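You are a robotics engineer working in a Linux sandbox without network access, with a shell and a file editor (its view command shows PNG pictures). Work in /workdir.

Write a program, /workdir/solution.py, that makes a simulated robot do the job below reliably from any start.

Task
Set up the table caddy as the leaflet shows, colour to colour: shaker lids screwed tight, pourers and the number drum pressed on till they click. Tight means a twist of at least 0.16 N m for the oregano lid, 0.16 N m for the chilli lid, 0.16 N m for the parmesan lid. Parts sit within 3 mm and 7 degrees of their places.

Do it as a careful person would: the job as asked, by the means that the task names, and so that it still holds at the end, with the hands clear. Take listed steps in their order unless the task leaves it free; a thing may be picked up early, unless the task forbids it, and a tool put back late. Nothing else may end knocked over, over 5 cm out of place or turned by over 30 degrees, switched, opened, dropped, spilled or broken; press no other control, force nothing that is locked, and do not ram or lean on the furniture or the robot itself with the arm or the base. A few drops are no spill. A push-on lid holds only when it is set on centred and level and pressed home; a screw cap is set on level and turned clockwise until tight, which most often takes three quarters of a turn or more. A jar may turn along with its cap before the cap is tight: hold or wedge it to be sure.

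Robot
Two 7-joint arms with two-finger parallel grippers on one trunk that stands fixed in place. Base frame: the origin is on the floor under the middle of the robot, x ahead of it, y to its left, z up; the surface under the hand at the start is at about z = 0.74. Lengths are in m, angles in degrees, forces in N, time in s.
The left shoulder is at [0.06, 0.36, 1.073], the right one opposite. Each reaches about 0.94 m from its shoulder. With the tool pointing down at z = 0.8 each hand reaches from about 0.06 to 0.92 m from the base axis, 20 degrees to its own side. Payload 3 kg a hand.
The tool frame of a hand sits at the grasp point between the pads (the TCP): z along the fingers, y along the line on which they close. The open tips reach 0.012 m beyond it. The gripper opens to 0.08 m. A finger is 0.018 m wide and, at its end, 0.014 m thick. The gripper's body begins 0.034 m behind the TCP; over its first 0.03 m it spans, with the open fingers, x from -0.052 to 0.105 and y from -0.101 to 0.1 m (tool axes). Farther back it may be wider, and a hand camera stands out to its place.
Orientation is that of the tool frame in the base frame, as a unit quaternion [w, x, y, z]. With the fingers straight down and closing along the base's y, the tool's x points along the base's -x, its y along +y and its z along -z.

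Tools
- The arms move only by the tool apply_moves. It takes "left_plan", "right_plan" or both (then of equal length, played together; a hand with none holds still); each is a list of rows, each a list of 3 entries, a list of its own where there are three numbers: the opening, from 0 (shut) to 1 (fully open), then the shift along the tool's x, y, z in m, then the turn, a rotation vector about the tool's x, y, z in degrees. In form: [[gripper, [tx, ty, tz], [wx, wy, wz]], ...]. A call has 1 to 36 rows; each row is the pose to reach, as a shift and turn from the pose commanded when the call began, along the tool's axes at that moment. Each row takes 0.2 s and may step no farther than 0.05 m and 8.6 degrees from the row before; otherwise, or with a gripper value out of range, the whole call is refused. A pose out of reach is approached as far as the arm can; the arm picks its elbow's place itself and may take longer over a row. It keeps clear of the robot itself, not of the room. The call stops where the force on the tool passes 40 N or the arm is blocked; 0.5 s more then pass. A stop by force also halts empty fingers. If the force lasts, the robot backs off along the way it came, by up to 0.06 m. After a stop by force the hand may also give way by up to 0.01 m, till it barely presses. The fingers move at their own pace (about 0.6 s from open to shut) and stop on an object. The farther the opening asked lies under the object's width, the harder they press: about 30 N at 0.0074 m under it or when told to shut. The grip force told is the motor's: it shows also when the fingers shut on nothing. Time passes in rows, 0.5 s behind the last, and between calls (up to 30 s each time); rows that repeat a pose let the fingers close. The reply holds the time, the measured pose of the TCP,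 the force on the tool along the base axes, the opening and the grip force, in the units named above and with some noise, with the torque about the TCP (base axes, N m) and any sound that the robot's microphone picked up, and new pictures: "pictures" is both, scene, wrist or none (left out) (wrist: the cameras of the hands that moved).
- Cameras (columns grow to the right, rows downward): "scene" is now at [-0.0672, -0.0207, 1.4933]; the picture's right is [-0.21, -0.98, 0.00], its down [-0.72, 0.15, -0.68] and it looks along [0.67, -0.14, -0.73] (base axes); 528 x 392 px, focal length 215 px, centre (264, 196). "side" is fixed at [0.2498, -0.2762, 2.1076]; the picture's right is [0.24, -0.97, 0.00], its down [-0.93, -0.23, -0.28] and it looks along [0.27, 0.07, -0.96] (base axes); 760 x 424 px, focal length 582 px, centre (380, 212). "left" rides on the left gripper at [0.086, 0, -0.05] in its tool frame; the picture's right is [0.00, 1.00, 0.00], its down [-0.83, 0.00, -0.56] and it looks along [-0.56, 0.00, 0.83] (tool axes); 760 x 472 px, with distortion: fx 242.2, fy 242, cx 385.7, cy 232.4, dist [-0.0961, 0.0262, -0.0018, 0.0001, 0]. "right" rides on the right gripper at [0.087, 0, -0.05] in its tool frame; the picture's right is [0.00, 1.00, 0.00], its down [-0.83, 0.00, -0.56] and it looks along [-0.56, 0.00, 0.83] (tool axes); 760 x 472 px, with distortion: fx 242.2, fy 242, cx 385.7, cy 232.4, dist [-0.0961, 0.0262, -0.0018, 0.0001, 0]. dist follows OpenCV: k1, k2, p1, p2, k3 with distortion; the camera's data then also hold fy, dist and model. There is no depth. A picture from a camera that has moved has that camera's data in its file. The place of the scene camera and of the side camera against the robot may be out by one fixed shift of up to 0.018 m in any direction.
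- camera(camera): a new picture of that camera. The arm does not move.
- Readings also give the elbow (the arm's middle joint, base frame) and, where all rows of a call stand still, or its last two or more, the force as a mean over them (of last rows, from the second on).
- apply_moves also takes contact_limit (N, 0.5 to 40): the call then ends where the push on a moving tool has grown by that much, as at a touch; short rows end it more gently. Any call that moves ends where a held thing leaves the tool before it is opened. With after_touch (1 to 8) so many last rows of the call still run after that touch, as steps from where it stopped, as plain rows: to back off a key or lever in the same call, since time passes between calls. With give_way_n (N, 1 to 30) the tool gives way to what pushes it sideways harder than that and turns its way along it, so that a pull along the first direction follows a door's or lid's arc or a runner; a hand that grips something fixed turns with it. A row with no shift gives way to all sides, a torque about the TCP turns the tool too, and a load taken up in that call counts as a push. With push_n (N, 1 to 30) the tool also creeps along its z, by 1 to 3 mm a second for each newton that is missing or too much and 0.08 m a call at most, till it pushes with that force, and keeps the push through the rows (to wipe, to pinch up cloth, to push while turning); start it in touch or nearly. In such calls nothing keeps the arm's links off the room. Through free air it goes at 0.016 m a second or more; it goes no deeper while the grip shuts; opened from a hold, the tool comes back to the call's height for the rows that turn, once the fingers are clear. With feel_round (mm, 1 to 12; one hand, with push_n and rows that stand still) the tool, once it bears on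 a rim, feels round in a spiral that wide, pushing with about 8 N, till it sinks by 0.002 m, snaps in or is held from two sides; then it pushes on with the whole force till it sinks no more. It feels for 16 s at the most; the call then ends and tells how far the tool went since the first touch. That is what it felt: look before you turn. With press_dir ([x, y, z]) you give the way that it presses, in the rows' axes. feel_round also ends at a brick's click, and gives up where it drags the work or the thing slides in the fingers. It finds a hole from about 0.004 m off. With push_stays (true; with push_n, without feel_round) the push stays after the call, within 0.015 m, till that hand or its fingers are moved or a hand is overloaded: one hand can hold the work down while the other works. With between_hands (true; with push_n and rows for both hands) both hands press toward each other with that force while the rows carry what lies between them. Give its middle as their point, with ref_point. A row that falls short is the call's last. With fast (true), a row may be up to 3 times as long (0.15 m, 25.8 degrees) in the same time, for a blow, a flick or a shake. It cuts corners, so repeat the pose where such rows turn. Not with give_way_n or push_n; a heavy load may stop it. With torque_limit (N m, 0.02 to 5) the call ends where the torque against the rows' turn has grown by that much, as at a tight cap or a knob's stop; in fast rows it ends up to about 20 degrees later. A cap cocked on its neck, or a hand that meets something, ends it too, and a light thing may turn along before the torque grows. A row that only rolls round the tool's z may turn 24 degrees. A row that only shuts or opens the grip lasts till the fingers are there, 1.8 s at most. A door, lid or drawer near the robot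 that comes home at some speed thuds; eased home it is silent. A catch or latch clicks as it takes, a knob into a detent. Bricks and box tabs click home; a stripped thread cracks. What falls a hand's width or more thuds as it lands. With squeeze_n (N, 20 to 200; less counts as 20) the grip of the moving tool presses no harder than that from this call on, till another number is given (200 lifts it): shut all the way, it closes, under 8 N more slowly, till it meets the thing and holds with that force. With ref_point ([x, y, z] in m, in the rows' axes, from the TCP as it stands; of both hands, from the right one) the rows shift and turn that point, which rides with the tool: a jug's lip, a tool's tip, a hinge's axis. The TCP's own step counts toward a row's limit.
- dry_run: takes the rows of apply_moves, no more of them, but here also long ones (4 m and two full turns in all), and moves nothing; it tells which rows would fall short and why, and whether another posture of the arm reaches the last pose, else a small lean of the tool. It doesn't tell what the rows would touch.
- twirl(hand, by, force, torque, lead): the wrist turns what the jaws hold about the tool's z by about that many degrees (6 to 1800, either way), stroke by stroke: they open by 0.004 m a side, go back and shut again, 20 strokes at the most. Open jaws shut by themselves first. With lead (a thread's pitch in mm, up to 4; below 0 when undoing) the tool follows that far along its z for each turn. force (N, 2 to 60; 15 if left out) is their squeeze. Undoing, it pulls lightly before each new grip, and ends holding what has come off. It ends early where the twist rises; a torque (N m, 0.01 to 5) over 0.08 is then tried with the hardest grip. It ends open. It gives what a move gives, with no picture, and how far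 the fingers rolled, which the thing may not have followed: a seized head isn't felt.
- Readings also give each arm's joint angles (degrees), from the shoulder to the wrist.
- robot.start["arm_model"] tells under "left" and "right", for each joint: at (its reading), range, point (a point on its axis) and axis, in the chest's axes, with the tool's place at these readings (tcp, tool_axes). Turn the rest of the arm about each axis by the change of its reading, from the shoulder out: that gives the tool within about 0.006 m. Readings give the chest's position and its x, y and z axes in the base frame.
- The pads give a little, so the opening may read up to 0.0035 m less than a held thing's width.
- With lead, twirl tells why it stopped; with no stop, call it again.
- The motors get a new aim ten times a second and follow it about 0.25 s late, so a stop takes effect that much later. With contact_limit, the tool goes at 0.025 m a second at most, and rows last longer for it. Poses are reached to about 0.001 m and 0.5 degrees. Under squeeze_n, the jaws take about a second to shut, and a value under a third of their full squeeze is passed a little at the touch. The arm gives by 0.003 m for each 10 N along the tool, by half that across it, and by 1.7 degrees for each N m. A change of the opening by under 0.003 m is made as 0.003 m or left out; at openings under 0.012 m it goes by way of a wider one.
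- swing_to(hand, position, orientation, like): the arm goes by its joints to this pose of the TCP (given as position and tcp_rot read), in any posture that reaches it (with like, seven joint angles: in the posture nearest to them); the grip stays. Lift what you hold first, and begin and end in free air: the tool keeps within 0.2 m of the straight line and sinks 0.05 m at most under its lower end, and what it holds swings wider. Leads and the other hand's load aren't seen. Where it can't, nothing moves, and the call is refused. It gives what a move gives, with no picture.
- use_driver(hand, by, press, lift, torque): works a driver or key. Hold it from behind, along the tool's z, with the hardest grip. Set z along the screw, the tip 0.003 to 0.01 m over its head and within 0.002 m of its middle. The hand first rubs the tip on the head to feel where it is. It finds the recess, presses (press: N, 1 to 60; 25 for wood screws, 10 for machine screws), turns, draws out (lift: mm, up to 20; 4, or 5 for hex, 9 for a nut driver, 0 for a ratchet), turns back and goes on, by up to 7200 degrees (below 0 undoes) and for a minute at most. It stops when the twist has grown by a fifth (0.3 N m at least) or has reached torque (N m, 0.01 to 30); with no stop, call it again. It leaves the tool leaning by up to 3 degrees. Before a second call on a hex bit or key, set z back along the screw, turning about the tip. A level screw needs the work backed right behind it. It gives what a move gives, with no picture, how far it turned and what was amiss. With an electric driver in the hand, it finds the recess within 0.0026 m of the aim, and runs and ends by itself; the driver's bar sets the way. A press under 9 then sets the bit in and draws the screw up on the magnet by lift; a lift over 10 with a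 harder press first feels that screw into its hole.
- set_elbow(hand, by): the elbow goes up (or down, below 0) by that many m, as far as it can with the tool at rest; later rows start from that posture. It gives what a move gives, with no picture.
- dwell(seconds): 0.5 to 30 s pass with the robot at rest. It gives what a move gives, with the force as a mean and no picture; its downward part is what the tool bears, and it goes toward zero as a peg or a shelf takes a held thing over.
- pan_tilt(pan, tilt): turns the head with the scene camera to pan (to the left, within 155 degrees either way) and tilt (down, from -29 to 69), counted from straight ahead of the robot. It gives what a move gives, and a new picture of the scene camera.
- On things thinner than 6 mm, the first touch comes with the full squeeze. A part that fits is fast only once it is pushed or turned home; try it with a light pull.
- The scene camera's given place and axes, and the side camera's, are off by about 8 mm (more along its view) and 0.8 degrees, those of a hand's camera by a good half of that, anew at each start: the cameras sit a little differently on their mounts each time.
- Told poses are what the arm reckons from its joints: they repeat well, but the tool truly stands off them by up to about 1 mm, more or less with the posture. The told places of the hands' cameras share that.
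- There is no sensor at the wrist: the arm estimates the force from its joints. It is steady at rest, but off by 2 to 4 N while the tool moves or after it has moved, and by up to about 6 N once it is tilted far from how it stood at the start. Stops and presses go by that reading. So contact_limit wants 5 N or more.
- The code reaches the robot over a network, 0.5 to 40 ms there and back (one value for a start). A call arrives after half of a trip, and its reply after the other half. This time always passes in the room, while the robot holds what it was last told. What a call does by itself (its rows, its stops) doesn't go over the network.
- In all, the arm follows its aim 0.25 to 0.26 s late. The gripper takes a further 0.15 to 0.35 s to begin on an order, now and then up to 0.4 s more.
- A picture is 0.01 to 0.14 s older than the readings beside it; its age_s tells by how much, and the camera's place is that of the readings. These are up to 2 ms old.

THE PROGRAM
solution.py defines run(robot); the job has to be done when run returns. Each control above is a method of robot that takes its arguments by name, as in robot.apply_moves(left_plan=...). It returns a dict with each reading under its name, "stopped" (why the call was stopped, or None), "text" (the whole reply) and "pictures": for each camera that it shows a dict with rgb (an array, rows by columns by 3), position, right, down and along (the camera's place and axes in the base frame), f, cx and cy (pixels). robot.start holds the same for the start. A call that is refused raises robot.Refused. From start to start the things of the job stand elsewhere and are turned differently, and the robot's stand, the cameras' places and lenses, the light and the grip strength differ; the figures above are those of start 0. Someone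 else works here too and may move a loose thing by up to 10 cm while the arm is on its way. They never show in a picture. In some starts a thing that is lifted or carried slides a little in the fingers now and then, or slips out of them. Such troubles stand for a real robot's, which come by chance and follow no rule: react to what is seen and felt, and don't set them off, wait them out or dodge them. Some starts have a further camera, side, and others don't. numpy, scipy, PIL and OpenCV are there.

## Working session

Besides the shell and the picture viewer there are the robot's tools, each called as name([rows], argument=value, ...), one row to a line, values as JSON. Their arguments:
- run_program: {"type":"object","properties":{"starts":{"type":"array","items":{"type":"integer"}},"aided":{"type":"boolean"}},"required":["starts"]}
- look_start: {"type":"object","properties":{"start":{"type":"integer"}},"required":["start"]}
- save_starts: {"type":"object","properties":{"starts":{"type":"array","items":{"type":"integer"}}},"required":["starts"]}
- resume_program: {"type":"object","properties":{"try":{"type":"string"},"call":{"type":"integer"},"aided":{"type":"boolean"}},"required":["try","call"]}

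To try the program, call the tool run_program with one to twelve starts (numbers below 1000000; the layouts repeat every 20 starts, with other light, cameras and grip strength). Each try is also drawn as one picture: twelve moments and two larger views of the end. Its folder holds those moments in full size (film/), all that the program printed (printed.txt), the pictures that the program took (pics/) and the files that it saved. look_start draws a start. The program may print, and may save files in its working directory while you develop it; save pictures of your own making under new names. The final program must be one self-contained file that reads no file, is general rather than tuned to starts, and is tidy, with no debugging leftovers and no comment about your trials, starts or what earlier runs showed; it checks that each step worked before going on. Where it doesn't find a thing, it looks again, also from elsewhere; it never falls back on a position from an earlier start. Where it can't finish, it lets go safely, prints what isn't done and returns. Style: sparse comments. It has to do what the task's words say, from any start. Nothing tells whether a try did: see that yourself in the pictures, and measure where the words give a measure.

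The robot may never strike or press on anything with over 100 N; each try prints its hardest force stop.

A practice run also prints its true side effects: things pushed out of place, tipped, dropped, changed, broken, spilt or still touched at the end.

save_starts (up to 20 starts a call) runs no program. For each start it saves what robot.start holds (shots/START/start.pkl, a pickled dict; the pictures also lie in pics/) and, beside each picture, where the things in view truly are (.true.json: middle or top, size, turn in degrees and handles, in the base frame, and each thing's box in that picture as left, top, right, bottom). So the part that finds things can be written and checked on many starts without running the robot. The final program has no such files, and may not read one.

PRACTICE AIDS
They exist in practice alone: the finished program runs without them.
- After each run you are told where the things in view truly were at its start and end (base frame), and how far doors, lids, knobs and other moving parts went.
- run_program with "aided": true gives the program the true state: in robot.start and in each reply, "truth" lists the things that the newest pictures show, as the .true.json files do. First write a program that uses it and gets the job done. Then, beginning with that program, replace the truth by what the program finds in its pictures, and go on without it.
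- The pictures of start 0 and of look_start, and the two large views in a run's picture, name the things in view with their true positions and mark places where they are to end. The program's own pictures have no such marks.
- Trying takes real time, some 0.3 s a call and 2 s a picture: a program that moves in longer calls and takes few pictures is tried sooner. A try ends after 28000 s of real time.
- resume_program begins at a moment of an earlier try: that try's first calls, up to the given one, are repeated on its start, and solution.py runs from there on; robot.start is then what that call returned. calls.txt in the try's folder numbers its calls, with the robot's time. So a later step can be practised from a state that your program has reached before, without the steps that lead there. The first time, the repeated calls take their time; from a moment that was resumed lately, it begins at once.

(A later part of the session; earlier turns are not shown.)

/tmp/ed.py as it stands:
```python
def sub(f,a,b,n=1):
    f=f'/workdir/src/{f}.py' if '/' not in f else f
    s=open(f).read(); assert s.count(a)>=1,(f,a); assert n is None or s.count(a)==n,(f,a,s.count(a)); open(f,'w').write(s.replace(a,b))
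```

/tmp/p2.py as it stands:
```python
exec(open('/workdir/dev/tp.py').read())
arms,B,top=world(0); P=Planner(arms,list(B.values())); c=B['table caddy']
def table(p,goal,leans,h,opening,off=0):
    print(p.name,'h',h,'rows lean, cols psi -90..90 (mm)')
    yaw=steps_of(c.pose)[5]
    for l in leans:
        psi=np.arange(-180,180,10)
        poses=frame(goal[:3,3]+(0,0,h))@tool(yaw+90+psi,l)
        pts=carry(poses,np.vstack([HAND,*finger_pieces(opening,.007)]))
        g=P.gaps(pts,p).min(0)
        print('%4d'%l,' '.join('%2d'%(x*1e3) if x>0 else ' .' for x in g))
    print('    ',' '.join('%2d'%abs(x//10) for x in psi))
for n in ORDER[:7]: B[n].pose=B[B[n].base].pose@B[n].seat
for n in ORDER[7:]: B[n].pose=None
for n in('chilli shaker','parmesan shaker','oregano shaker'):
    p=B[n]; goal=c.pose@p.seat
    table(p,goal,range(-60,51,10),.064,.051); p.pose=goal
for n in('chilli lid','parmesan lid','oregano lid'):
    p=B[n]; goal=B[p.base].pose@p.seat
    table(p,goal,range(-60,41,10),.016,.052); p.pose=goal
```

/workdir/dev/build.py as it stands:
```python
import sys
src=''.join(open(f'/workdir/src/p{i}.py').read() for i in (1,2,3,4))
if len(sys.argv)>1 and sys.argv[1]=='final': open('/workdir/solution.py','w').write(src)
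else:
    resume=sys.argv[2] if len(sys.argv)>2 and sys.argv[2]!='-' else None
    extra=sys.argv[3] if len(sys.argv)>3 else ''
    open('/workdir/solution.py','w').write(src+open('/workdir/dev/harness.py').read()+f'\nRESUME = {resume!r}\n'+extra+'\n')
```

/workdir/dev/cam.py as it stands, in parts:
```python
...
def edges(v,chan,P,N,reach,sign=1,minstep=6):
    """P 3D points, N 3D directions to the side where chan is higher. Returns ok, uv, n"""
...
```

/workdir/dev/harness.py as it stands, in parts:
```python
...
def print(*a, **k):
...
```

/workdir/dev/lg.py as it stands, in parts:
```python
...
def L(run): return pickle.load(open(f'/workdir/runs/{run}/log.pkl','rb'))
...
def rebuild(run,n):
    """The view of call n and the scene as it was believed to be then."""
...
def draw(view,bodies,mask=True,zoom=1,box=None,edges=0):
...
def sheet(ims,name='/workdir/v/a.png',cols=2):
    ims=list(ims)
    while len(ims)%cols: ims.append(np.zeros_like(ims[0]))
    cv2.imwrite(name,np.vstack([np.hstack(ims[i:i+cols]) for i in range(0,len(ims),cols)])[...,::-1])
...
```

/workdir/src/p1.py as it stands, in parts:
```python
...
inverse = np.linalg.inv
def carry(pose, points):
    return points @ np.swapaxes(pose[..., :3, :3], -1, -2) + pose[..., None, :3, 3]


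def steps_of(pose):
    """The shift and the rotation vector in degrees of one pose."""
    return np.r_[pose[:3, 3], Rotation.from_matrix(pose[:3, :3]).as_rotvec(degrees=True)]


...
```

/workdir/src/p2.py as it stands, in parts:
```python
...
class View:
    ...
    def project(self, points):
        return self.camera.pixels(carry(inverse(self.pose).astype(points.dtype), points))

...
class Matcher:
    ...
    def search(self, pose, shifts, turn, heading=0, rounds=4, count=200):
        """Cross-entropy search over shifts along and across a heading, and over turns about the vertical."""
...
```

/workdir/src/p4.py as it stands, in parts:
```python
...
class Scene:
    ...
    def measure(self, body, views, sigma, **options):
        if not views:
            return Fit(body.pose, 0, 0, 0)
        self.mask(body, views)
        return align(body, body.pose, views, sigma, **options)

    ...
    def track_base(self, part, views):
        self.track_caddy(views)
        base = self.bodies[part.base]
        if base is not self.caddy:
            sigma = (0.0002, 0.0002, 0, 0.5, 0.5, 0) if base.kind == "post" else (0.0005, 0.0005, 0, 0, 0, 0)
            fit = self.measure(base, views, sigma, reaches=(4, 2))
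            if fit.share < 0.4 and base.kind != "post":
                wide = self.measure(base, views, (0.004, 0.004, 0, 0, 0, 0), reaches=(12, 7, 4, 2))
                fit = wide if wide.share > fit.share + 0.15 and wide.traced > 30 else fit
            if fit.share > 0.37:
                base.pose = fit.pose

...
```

View /workdir/v/a.png

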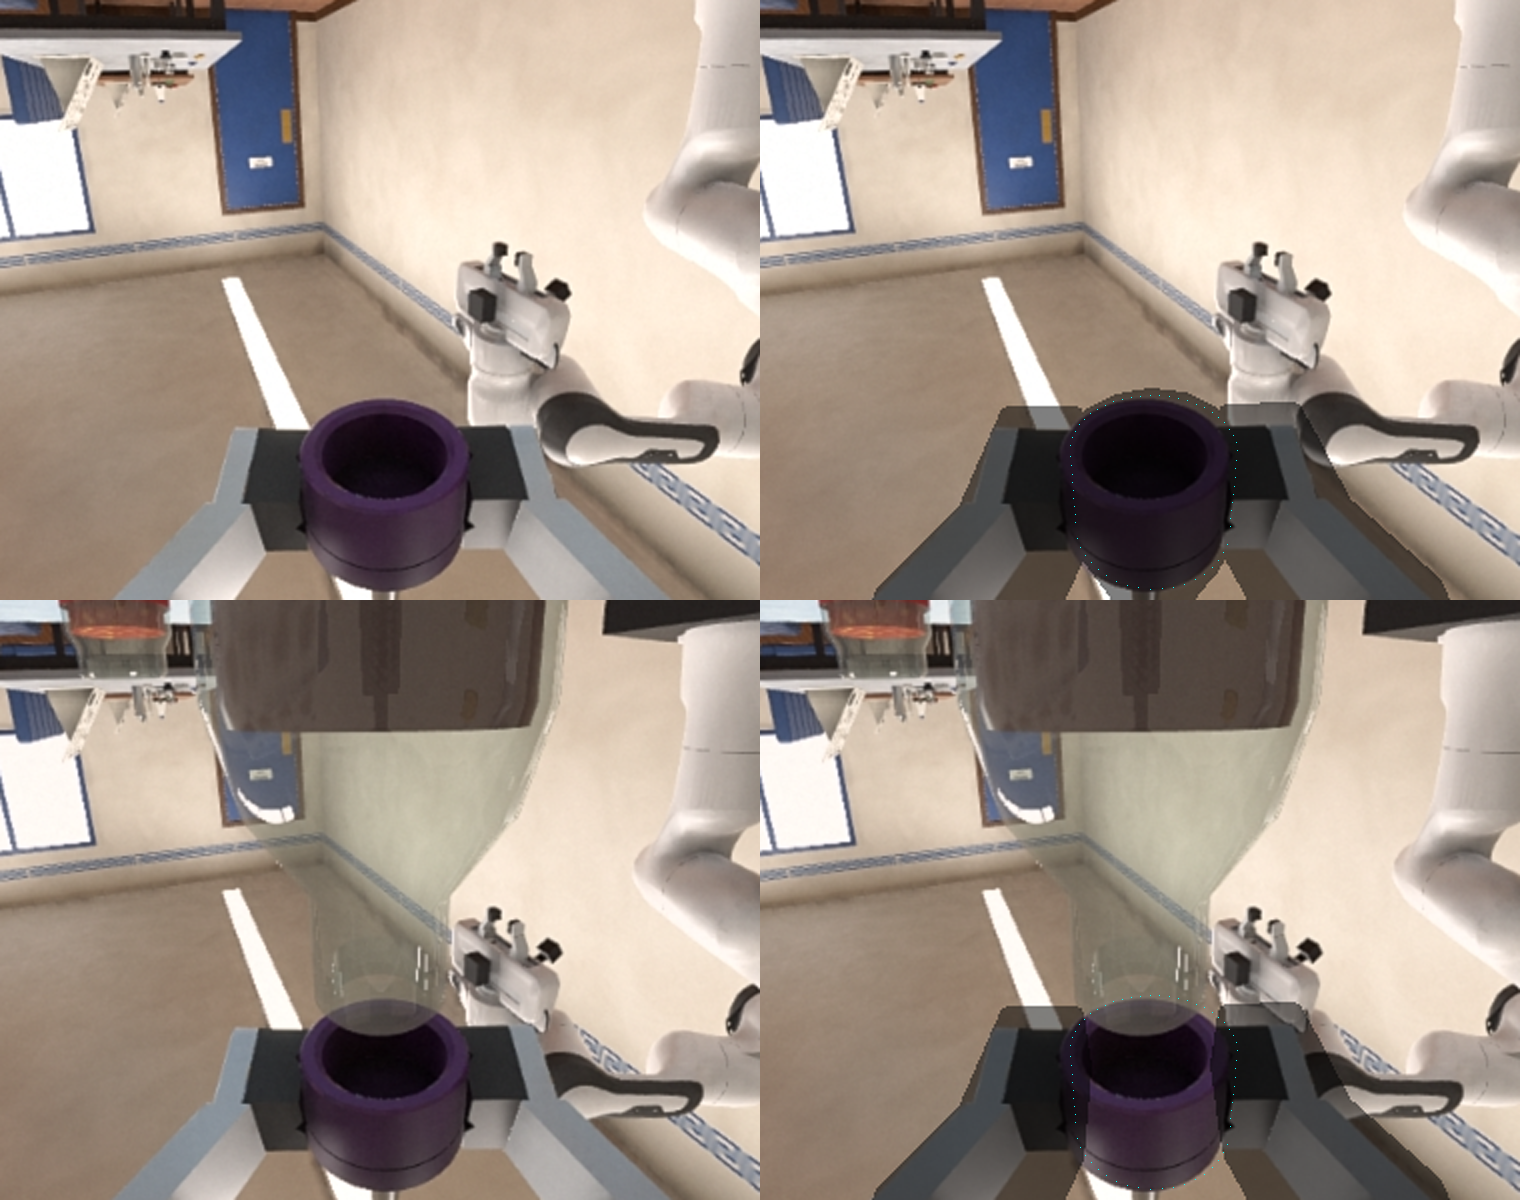

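```bash
cd /workdir && sed -n '/^class Camera/,/^class Matcher/p' src/p2.py; sed -n '/^def trace/,$p' src/p2.py; cat > /tmp/v.py <<'EOF'
exec(open('/workdir/dev/lg.py').read())
ims=[]
for run,n in (('028_start76',170),('028_start71',144),('028_start54',92),('028_start41',128)):
    v,sc,k=rebuild(run,n); box=(290,270,490,410); z=4
    im=draw(v,[sc.bodies[k['load']]],False,z,box)
    pts=np.array([(x,s*(k['opening']/2+d),.012) for x in(-.009,.009) for s in(-1,1) for d in (0,.014)])
    for u in v.project(carry(v.hand,pts)): cv2.circle(im,(int((u[0]-box[0]+.5)*z),int((u[1]-box[1]+.5)*z)),3,(255,0,0),-1)
    print(run,k['side'],steps_of(k['mount'])*[1e3,1e3,1e3,1,1,1],steps_of(inverse(k['grasp']))*[1e3,1e3,1e3,1,1,1],k['grasp'][:3,3]*1e3)
    ims.append(im)
sheet(ims)
EOF
python3 /tmp/v.py
```

```text
class Camera:
    """A wrist camera: its lens, its mount on the hand and its colour cast."""

    def __init__(self, picture, hand):
        self.focal = np.array([picture["f"], picture.get("fy", picture["f"])], np.float32)
        self.middle = np.array([picture["cx"], picture["cy"]], np.float32)
        self.bend = np.array(picture.get("dist", np.zeros(5)), np.float32)
        self.mount = inverse(hand) @ self.told(picture)
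        self.told_mount = self.mount.copy()
        self.balance = self.palette = None

    @staticmethod
    def told(picture):
        return frame_along(picture["position"], [picture["right"], picture["down"], picture["along"]])

    def pixels(self, local):
        depth = np.maximum(local[..., 2], 0.1 * abs(local[..., :2]).max(-1) + 1e-6)
        x, y = local[..., 0] / depth, local[..., 1] / depth
        k1, k2, p1, p2, k3 = self.bend
        r = np.minimum(x * x + y * y, 6)
        gain = 1 + r * (k1 + r * (k2 + r * k3))
        bent = [x * gain + 2 * p1 * x * y + p2 * (r + 2 * x * x), y * gain + p1 * (r + 2 * y * y) + 2 * p2 * x * y]
        return np.stack(bent, -1) * self.focal + self.middle

    def balance_on_table(self, views):
        grid = np.stack(np.meshgrid(np.arange(0.45, 0.8, 0.005), np.arange(-0.45, 0.4, 0.005), [TABLE]), -1)
        colours = []
        for view in views:
            row, column, inside = view.lookup(grid.reshape(-1, 3))
            colours.append(view.rgb[row[inside], column[inside]])
        colours = np.vstack(colours).astype(float)
        colours = colours[(colours.max(1) < 245) & (colours[:, 1] > 60) & (colours[:, 2] > 0.9 * colours[:, 0])]
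        self.balance = TABLE_COLOUR / np.median(colours / colours[:, 1:2], 0)
        cube = np.stack(np.meshgrid(*[np.arange(64) * 4 + 1.5] * 3, indexing="ij"), -1).reshape(-1, 3)
        self.palette = (255 * classify(cube, self.balance)).astype(np.uint8)


class View:
    """One wrist picture, with the pose and the opening of the hand that took it."""

    def __init__(self, camera, picture, position, opening):
        self.camera, self.opening, self.rgb = camera, opening, np.ascontiguousarray(picture["rgb"])
        self.hand = camera.told(picture) @ inverse(camera.told_mount)
        self.hand[:3, 3] = position
        coarse = (cv2.GaussianBlur(self.rgb, (3, 3), 0.7) >> 2).astype(np.int32)
        self.shades = coarse[..., 0] << 12 | coarse[..., 1] << 6 | coarse[..., 2]
        self.clear = np.ones(self.shades.shape, np.uint8)
        self.hide([])

    @property
    def pose(self):
        return self.hand @ self.camera.mount

    def project(self, points):
        return self.camera.pixels(carry(inverse(self.pose).astype(points.dtype), points))

    def lookup(self, points):
        """Row and column of each point, and whether it is in plain sight."""
        pixels = np.rint(self.project(points)).astype(np.int32)
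        row, column = (np.clip(pixels[..., 1 - k], 0, self.shades.shape[k] - 1) for k in (0, 1))
        return row, column, (row == pixels[..., 1]) & (column == pixels[..., 0]) & (self.clear[row, column] > 0)

    def tint(self, points, tints):
        row, column, seen = self.lookup(points)
        return self.camera.palette[tints, self.shades[row, column]] / np.float32(255), seen

    def hide(self, bodies):
        """Masks out the hand and the given bodies."""
        self.clear[:] = 0
        self.clear[4:-4, 4:-4] = 1
        front = PALM[0][PALM[0][:, 2] > -0.035]
        strips = [front[abs(front[:, 1] - y) < 0.03] for y in np.arange(-0.08, 0.09, 0.04)]
        pieces = finger_pieces(self.opening, 0.01) + [np.vstack([strip, strip * (1, 1, 2)]) for strip in strips]
        outlines = [self.project(carry(self.hand, piece)) for piece in pieces]
        for body in bodies:
            local = carry(inverse(self.pose) @ body.pose, body.corners)
            if local[:, 2].max() > 0.02:
                outlines.append(self.camera.pixels(local[local[:, 2] > 0]))
        for outline in outlines:
            hull = cv2.convexHull(np.rint(outline).astype(np.int32))
            cv2.fillConvexPoly(self.clear, hull, 0)
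            cv2.polylines(self.clear, [hull], True, 0, 5)


class Matcher:
def trace(body, pose, view, reach):
    """Finds the body's outline within reach pixels: model points, edge pixels and edge normals."""
    pieces = list(body.outline(carry(inverse(pose), view.pose[:3, 3])[0]))
    tints = np.concatenate([np.full(len(piece[1]), TINTS.index(piece[0])) for piece in pieces])
    points, tangents, outward = (np.vstack([piece[k] for piece in pieces]) for k in (1, 2, 3))
    pixels, ahead, beyond = (view.project(carry(pose, points + 1e-4 * way)) for way in (0, tangents, outward))
    along = unit(ahead - pixels)
    across = along[:, ::-1] * (1, -1)
    across *= np.sign(((beyond - pixels) * across).sum(1))[:, None]
    seen = view.lookup(carry(pose, points))[2]
    if not seen.any():
        return points[seen], pixels[seen], across[seen], 0
    tints, points, pixels, along, across = (item[seen] for item in (tints, points, pixels, along, across))

    offsets = np.arange(-reach - 4, reach + 4.1, 0.5)
    line = pixels[:, None] + offsets[:, None] * across[:, None]
    colours = sum(cv2.remap(view.rgb, (line + k * along[:, None]).astype(np.float32), None, cv2.INTER_LINEAR,
                            borderMode=cv2.BORDER_REPLICATE).astype(np.float32) for k in (-1, 0, 1)) / 3
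    index = np.arange(len(points))
    fall = -gaussian_filter1d(classify(colours, view.camera.balance)[tints, index], 2, axis=1, order=1)
    fall /= np.where(tints == TINTS.index("light"), 0.002, 0.05)[:, None]
    rough = (np.minimum(fall, 3 + fall / 10) * (1 - 0.4 * (offsets / (reach + 4)) ** 2))[:, 8:-8].argmax(1) + 8

    # The colour change itself places the edge more exactly than the tint does.
    change = colours[index, rough + 5] - colours[index, rough - 5]
    slope = gaussian_filter1d((colours * unit(change)[:, None]).sum(2), 1.6, axis=1, order=1)
    window = rough[:, None] + np.arange(-4, 5)
    peak = window[index, slope[index[:, None], window].argmax(1)]
    left, top, right = (slope[index, peak + k] for k in (-1, 0, 1))
    offset = offsets[peak] + 0.25 * (left - right) / np.minimum(left - 2 * top + right, -1e-6)
    good = (fall[index, rough] > 1) & (top >= np.maximum(left, right)) & (top > 1) & (abs(offset) < reach)
    return points[good], (pixels + offset[:, None] * across)[good], across[good], len(points)


Fit = namedtuple("Fit", "pose traced close share")


def align(body, pose, views, sigma, pivot=None, reaches=(6, 3, 2), mount=None):
    """Fits a pose to the edges in the views. sigma: how far it may be off, along and about pivot's axes.

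    With mount, the same six figures for the cameras' places on the hands, which are then corrected too.
    """
    pivot = frame(pose[:3, 3]) if pivot is None else pivot
    mounts = {view.camera: view.camera.mount for view in views if mount}
    sigma = np.array([sigma] + [mount] * len(mounts), float)
    free = np.flatnonzero(sigma)

    def placed(state):
        steps = np.zeros(sigma.shape)
        steps.flat[free] = state * sigma.flat[free]
        change, *slips = frame(steps[:, :3], steps[:, 3:])
        for (camera, first), slip in zip(mounts.items(), slips):
            camera.mount = first @ slip
        return pivot @ change @ inverse(pivot) @ pose

    def misses(state):
        now = placed(state)
        return np.concatenate([((view.project(carry(now, points)) - pixels) * across).sum(1)
                               for view, (points, pixels, across, _) in zip(views, edges)])

    state = np.zeros(len(free))
    for reach in reaches:
        now = placed(state)
        edges = [trace(body, now, view, reach) for view in views]
        miss = misses(state)
        slopes = np.stack([(misses(state + 1e-3 * way) - miss) / 1e-3 for way in np.eye(len(free))], 1)
        slopes = np.c_[slopes, np.full(len(miss), SWELL)]
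        step = np.zeros(len(free) + 1)
        for scale in np.geomspace(reach, max(0.4, reach / 6), 6):
            weight = EDGE_WEIGHT / (1 + ((miss + slopes @ step) / scale) ** 2) ** 2
            normal = slopes.T @ (weight[:, None] * slopes) + np.eye(len(step))
            step = -np.linalg.solve(normal, slopes.T @ (weight * miss) + np.r_[state, 0])
        state = state + step[:-1]
    close = int((abs(misses(state)) < 1).sum())
    traced = sum(edge[3] for edge in edges)
    return Fit(placed(state), traced, close, close / max(1, traced))
028_start76 right [ 85.113  -3.624 -49.506 -26.887 -26.451  87.662] [ -1.595  -0.     10.736   0.    105.136  -0.   ] [9.947 0.    4.343]
028_start71 right [ 89.408   5.661 -61.872 -26.405 -26.771  86.895] [ -0.887   0.016  11.021   0.    105.045   0.   ] [10.413 -0.016  3.717]
028_start54 left [ 87.198  -3.09  -48.704 -26.678 -26.786  87.158] [ -0.904   0.017  10.957   0.    104.724  -0.   ] [10.367 -0.017  3.659]
028_start41 right [ 83.944  -4.304 -48.155 -27.191 -27.815  86.781] [ -1.297   0.027  10.514   0.    114.86   -0.   ] [ 8.995 -0.027  5.597]
```

View /workdir/v/a.png

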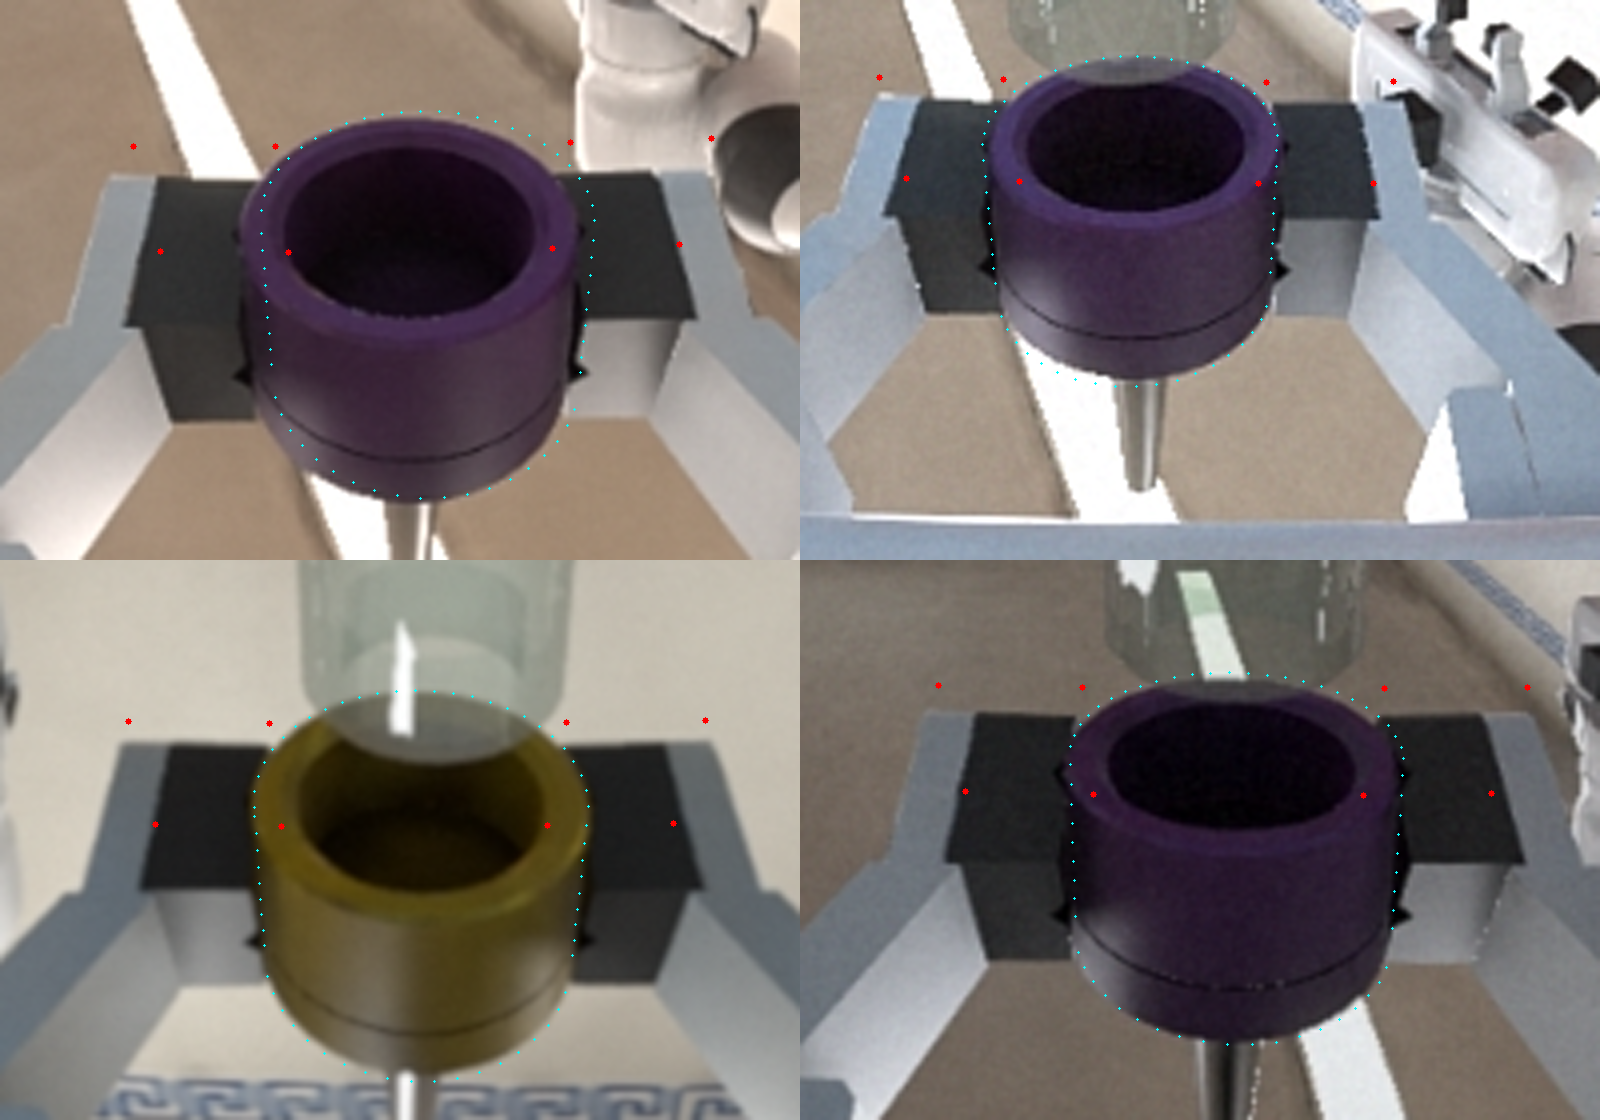

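```bash
cd /workdir && cat > /tmp/e1.py <<'EOF'
exec(open('/tmp/ed.py').read())
sub('p4','''            if fit.share < 0.4 and base.kind != "post":
                wide = self.measure(base, views, (0.004, 0.004, 0, 0, 0, 0), reaches=(12, 7, 4, 2))
                fit = wide if wide.share > fit.share + 0.15 and wide.traced > 30 else fit
''','''            if fit.share < 0.4 and base.kind != "post":
                wide = self.measure(base, views, (0.004, 0.004, 0, 0, 0, 0), reaches=(12, 7, 4, 2))
                fit = wide if wide.share > max(0.5, fit.share + 0.15) and wide.traced > 60 else fit
''')
EOF
python3 /tmp/e1.py; cat > dev/x_cal.py <<'EOF'
exec(open('/workdir/dev/lg.py').read())
for run in sorted(os.path.basename(p) for p in glob.glob(f'/workdir/runs/{sys.argv[1]}_*')):
    s=run
    for side in ('left','right'):
        es=[]
        for k in [k for k in L(run)['looks'] if k['side']==side and k['phase'].startswith('closed')][:8]:
            v,sc,k=rebuild(run,k['n']); w=k['opening']
            g=cv2.GaussianBlur(v.rgb.astype(np.float32).mean(2),(0,0),.7)
            ys=np.arange(.006,.0145,.0002); edges=[]
            for sg in(-1,1):
                pts=np.array([[(0.0085,sg*(w/2+y),z) for y in ys] for z in np.linspace(-.005,.005,7)])
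                u=v.project(carry(v.hand,pts.reshape(-1,3))).astype(np.float32).reshape(7,-1,2)
                pr=cv2.remap(g,u,None,cv2.INTER_LINEAR).mean(0); edges.append(ys[np.gradient(pr).argmax()])
            es.append((edges[1]-edges[0])/2*1e3)
        n=len([k for k in L(run)['looks'] if k['side']==side and k['phase']==''])
        s+=f' {side} n{n} {np.median(es):5.1f} (mad {np.median(abs(es-np.median(es))):.1f})' if es else ''
    print(s,flush=True)
EOF
python3 dev/x_cal.py 028; python3 dev/x_cal.py 026
```

```text
028_start41 left n8  -0.7 (mad 0.0) right n8  -0.4 (mad 0.0)
028_start45 left n8  -0.7 (mad 0.0) right n8   0.1 (mad 0.1)
028_start46 left n8  -0.1 (mad 0.0) right n8   0.1 (mad 0.0)
028_start47 left n8   0.4 (mad 0.0) right n8   0.1 (mad 0.0)
028_start49 left n8  -0.3 (mad 0.1) right n8  -0.4 (mad 0.0)
028_start50 left n8  -0.2 (mad 0.1) right n8   0.1 (mad 0.0)
028_start52 left n8   0.1 (mad 0.0) right n8  -0.4 (mad 0.0)
028_start53 left n8   0.1 (mad 0.0) right n8   0.0 (mad 0.0)
028_start54 left n8  -0.1 (mad 0.0) right n9  -0.3 (mad 0.0)
028_start55 left n8   0.1 (mad 0.0) right n8   0.1 (mad 0.0)
028_start71 left n8  -0.2 (mad 0.0) right n7   0.4 (mad 0.1)
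028_start76 left n7  -0.3 (mad 0.0) right n8  -1.5 (mad 0.1)
026_start40 left n7  -0.6 (mad 0.1) right n8  -1.4 (mad 0.0)
026_start41 left n8  -0.6 (mad 0.0) right n8   0.1 (mad 0.0)
026_start42 left n8   0.0 (mad 0.0) right n8   0.0 (mad 0.1)
026_start43 left n8   0.2 (mad 0.0) right n8  -0.2 (mad 0.0)
026_start44 left n8   0.0 (mad 0.0) right n9   0.2 (mad 0.0)
026_start48 left n8   0.2 (mad 0.0) right n8   0.2 (mad 0.0)
026_start51 left n8  -0.1 (mad 0.0) right n7   0.1 (mad 0.0)
026_start56 left n7   0.1 (mad 0.0) right n8   0.9 (mad 0.0)
026_start57 left n8   0.0 (mad 0.0) right n8  -0.1 (mad 0.0)
026_start62 left n8  -0.2 (mad 0.0) right n8   0.4 (mad 0.0)
```

```bash
cd /workdir && cat > dev/x_off.py <<'EOF'
import glob,re,sys,numpy as np
for f in sorted(sum((glob.glob(f'/workdir/runs/{p}_*/dev.txt') for p in sys.argv[1:]),[])):
    d={'left':[],'right':[]}; arm=None; first=False
    for l in open(f):
        m=re.search(r' pick .* (left|right) cost',l)
        if m: arm=m.group(1); first=True
        if 'set down' in l: first=False
        m=re.search(r'true off x (\S+) y (\S+)',l)
        if m and first: d[arm].append((float(m.group(1)),float(m.group(2)))); first=False
    print(f.split('/')[-2],*[f'{k} n{len(v)} mean {np.mean(v,0).round(1)} sd {np.std(v,0).round(1)}' for k,v in d.items() if v])
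EOF
python3 dev/x_off.py 028 026
```

```text
026_start40 left n4 mean [0.2 0.4] sd [1.2 0.7] right n10 mean [-1.  -0.4] sd [0.8 0.7]
026_start41 left n7 mean [-0.5  0.9] sd [0.4 0.7] right n7 mean [-0.3  0.5] sd [0.4 0.8]
026_start42 left n7 mean [0.1 0.4] sd [1.  0.6] right n7 mean [0.3 0.1] sd [0.5 0.5]
026_start43 left n3 mean [ 0.  -0.3] sd [0.3 0.4] right n11 mean [ 0.  -0.2] sd [0.4 0.5]
026_start44 left n6 mean [0.4 0.5] sd [0.5 0.5] right n8 mean [-0.   0.1] sd [0.6 0.5]
026_start48 left n10 mean [-0.5  0.2] sd [0.5 0.5] right n4 mean [0. 0.] sd [0. 0.]
026_start51 left n7 mean [-0.1 -0.3] sd [0.8 0.4] right n7 mean [ 0.2 -0.5] sd [1.  0.5]
026_start56 left n5 mean [-32.3  59.7] sd [ 66.9 119.1] right n15 mean [ 3.4 12.4] sd [114.2  41.6]
026_start57 left n6 mean [0.1 0.1] sd [0.5 0.4] right n8 mean [-0.1 -0.4] sd [0.3 0.3]
026_start62 left n6 mean [-0.1 -0.1] sd [0.3 0.7] right n8 mean [-0.4  0. ] sd [0.7 0.5]
028_start41 left n7 mean [-0.1  0.1] sd [0.2 0.6] right n7 mean [-0.3  0.3] sd [0.6 0.7]
028_start45 left n3 mean [-0.8  0. ] sd [0.1 0.6] right n11 mean [-0.4  0.4] sd [0.6 0.5]
028_start46 left n6 mean [ 0.  -0.1] sd [0.6 0.2] right n8 mean [-0.4 -0.5] sd [0.8 0.5]
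028_start47 left n5 mean [ 0.  -0.2] sd [0.  0.4] right n9 mean [-0.4 -0. ] sd [0.5 0.7]
028_start49 left n9 mean [-0.2  0.3] sd [0.8 0.6] right n5 mean [ 0.6 -0.2] sd [0.6 0.5]
028_start50 left n9 mean [-0.  -0.3] sd [0.6 0.4] right n5 mean [-0.3  0.3] sd [0.4 0.3]
028_start52 left n9 mean [-0.6  0.4] sd [1.4 0.6] right n5 mean [-0.5 -0.2] sd [0.6 0.2]
028_start53 left n7 mean [-0.1  0.2] sd [0.4 0.6] right n6 mean [-0.4 -0.4] sd [0.5 0.6]
028_start54 left n4 mean [0.2 0.1] sd [0.4 0.3] right n10 mean [0.2 0.2] sd [0.9 0.6]
028_start55 left n8 mean [0.1 0.1] sd [0.5 0.4] right n6 mean [0.2 0.2] sd [0.5 0.3]
028_start71 left n7 mean [-0.2  0. ] sd [0.4 0.2] right n6 mean [0.5 0.4] sd [0.3 0.2]
028_start76 left n5 mean [0.1 0.5] sd [0.4 0.6] right n9 mean [ 0.2 -1. ] sd [2.  0.3]
```

```bash
cd /workdir && python3 dev/mock.py 3 11 16 && python3 dev/build.py final && awk 'length>120' solution.py | head; python3 -m pyflakes solution.py 2>/dev/null | head; wc -l solution.py
```

```text
3 missing [] 535s calls 356 pics 94 picks 14 worst (0.0024999999441206455, 'napkin bundle', 'vinegar pourer') cpu 11
  caddy moved [ -0.044   0.      0.     -0.      0.    -12.   ]
11 missing [] 607s calls 403 pics 103 picks 16 worst (0.00570000009611249, 'chilli lid', 'number drum') cpu 23
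  caddy moved [ -0.044  -0.     -0.     -0.     -0.    -24.   ]
16 missing [] 679s calls 458 pics 115 picks 19 worst (0.0024999999441206455, 'parmesan shaker', 'chilli shaker') cpu 33
1896 solution.py
```

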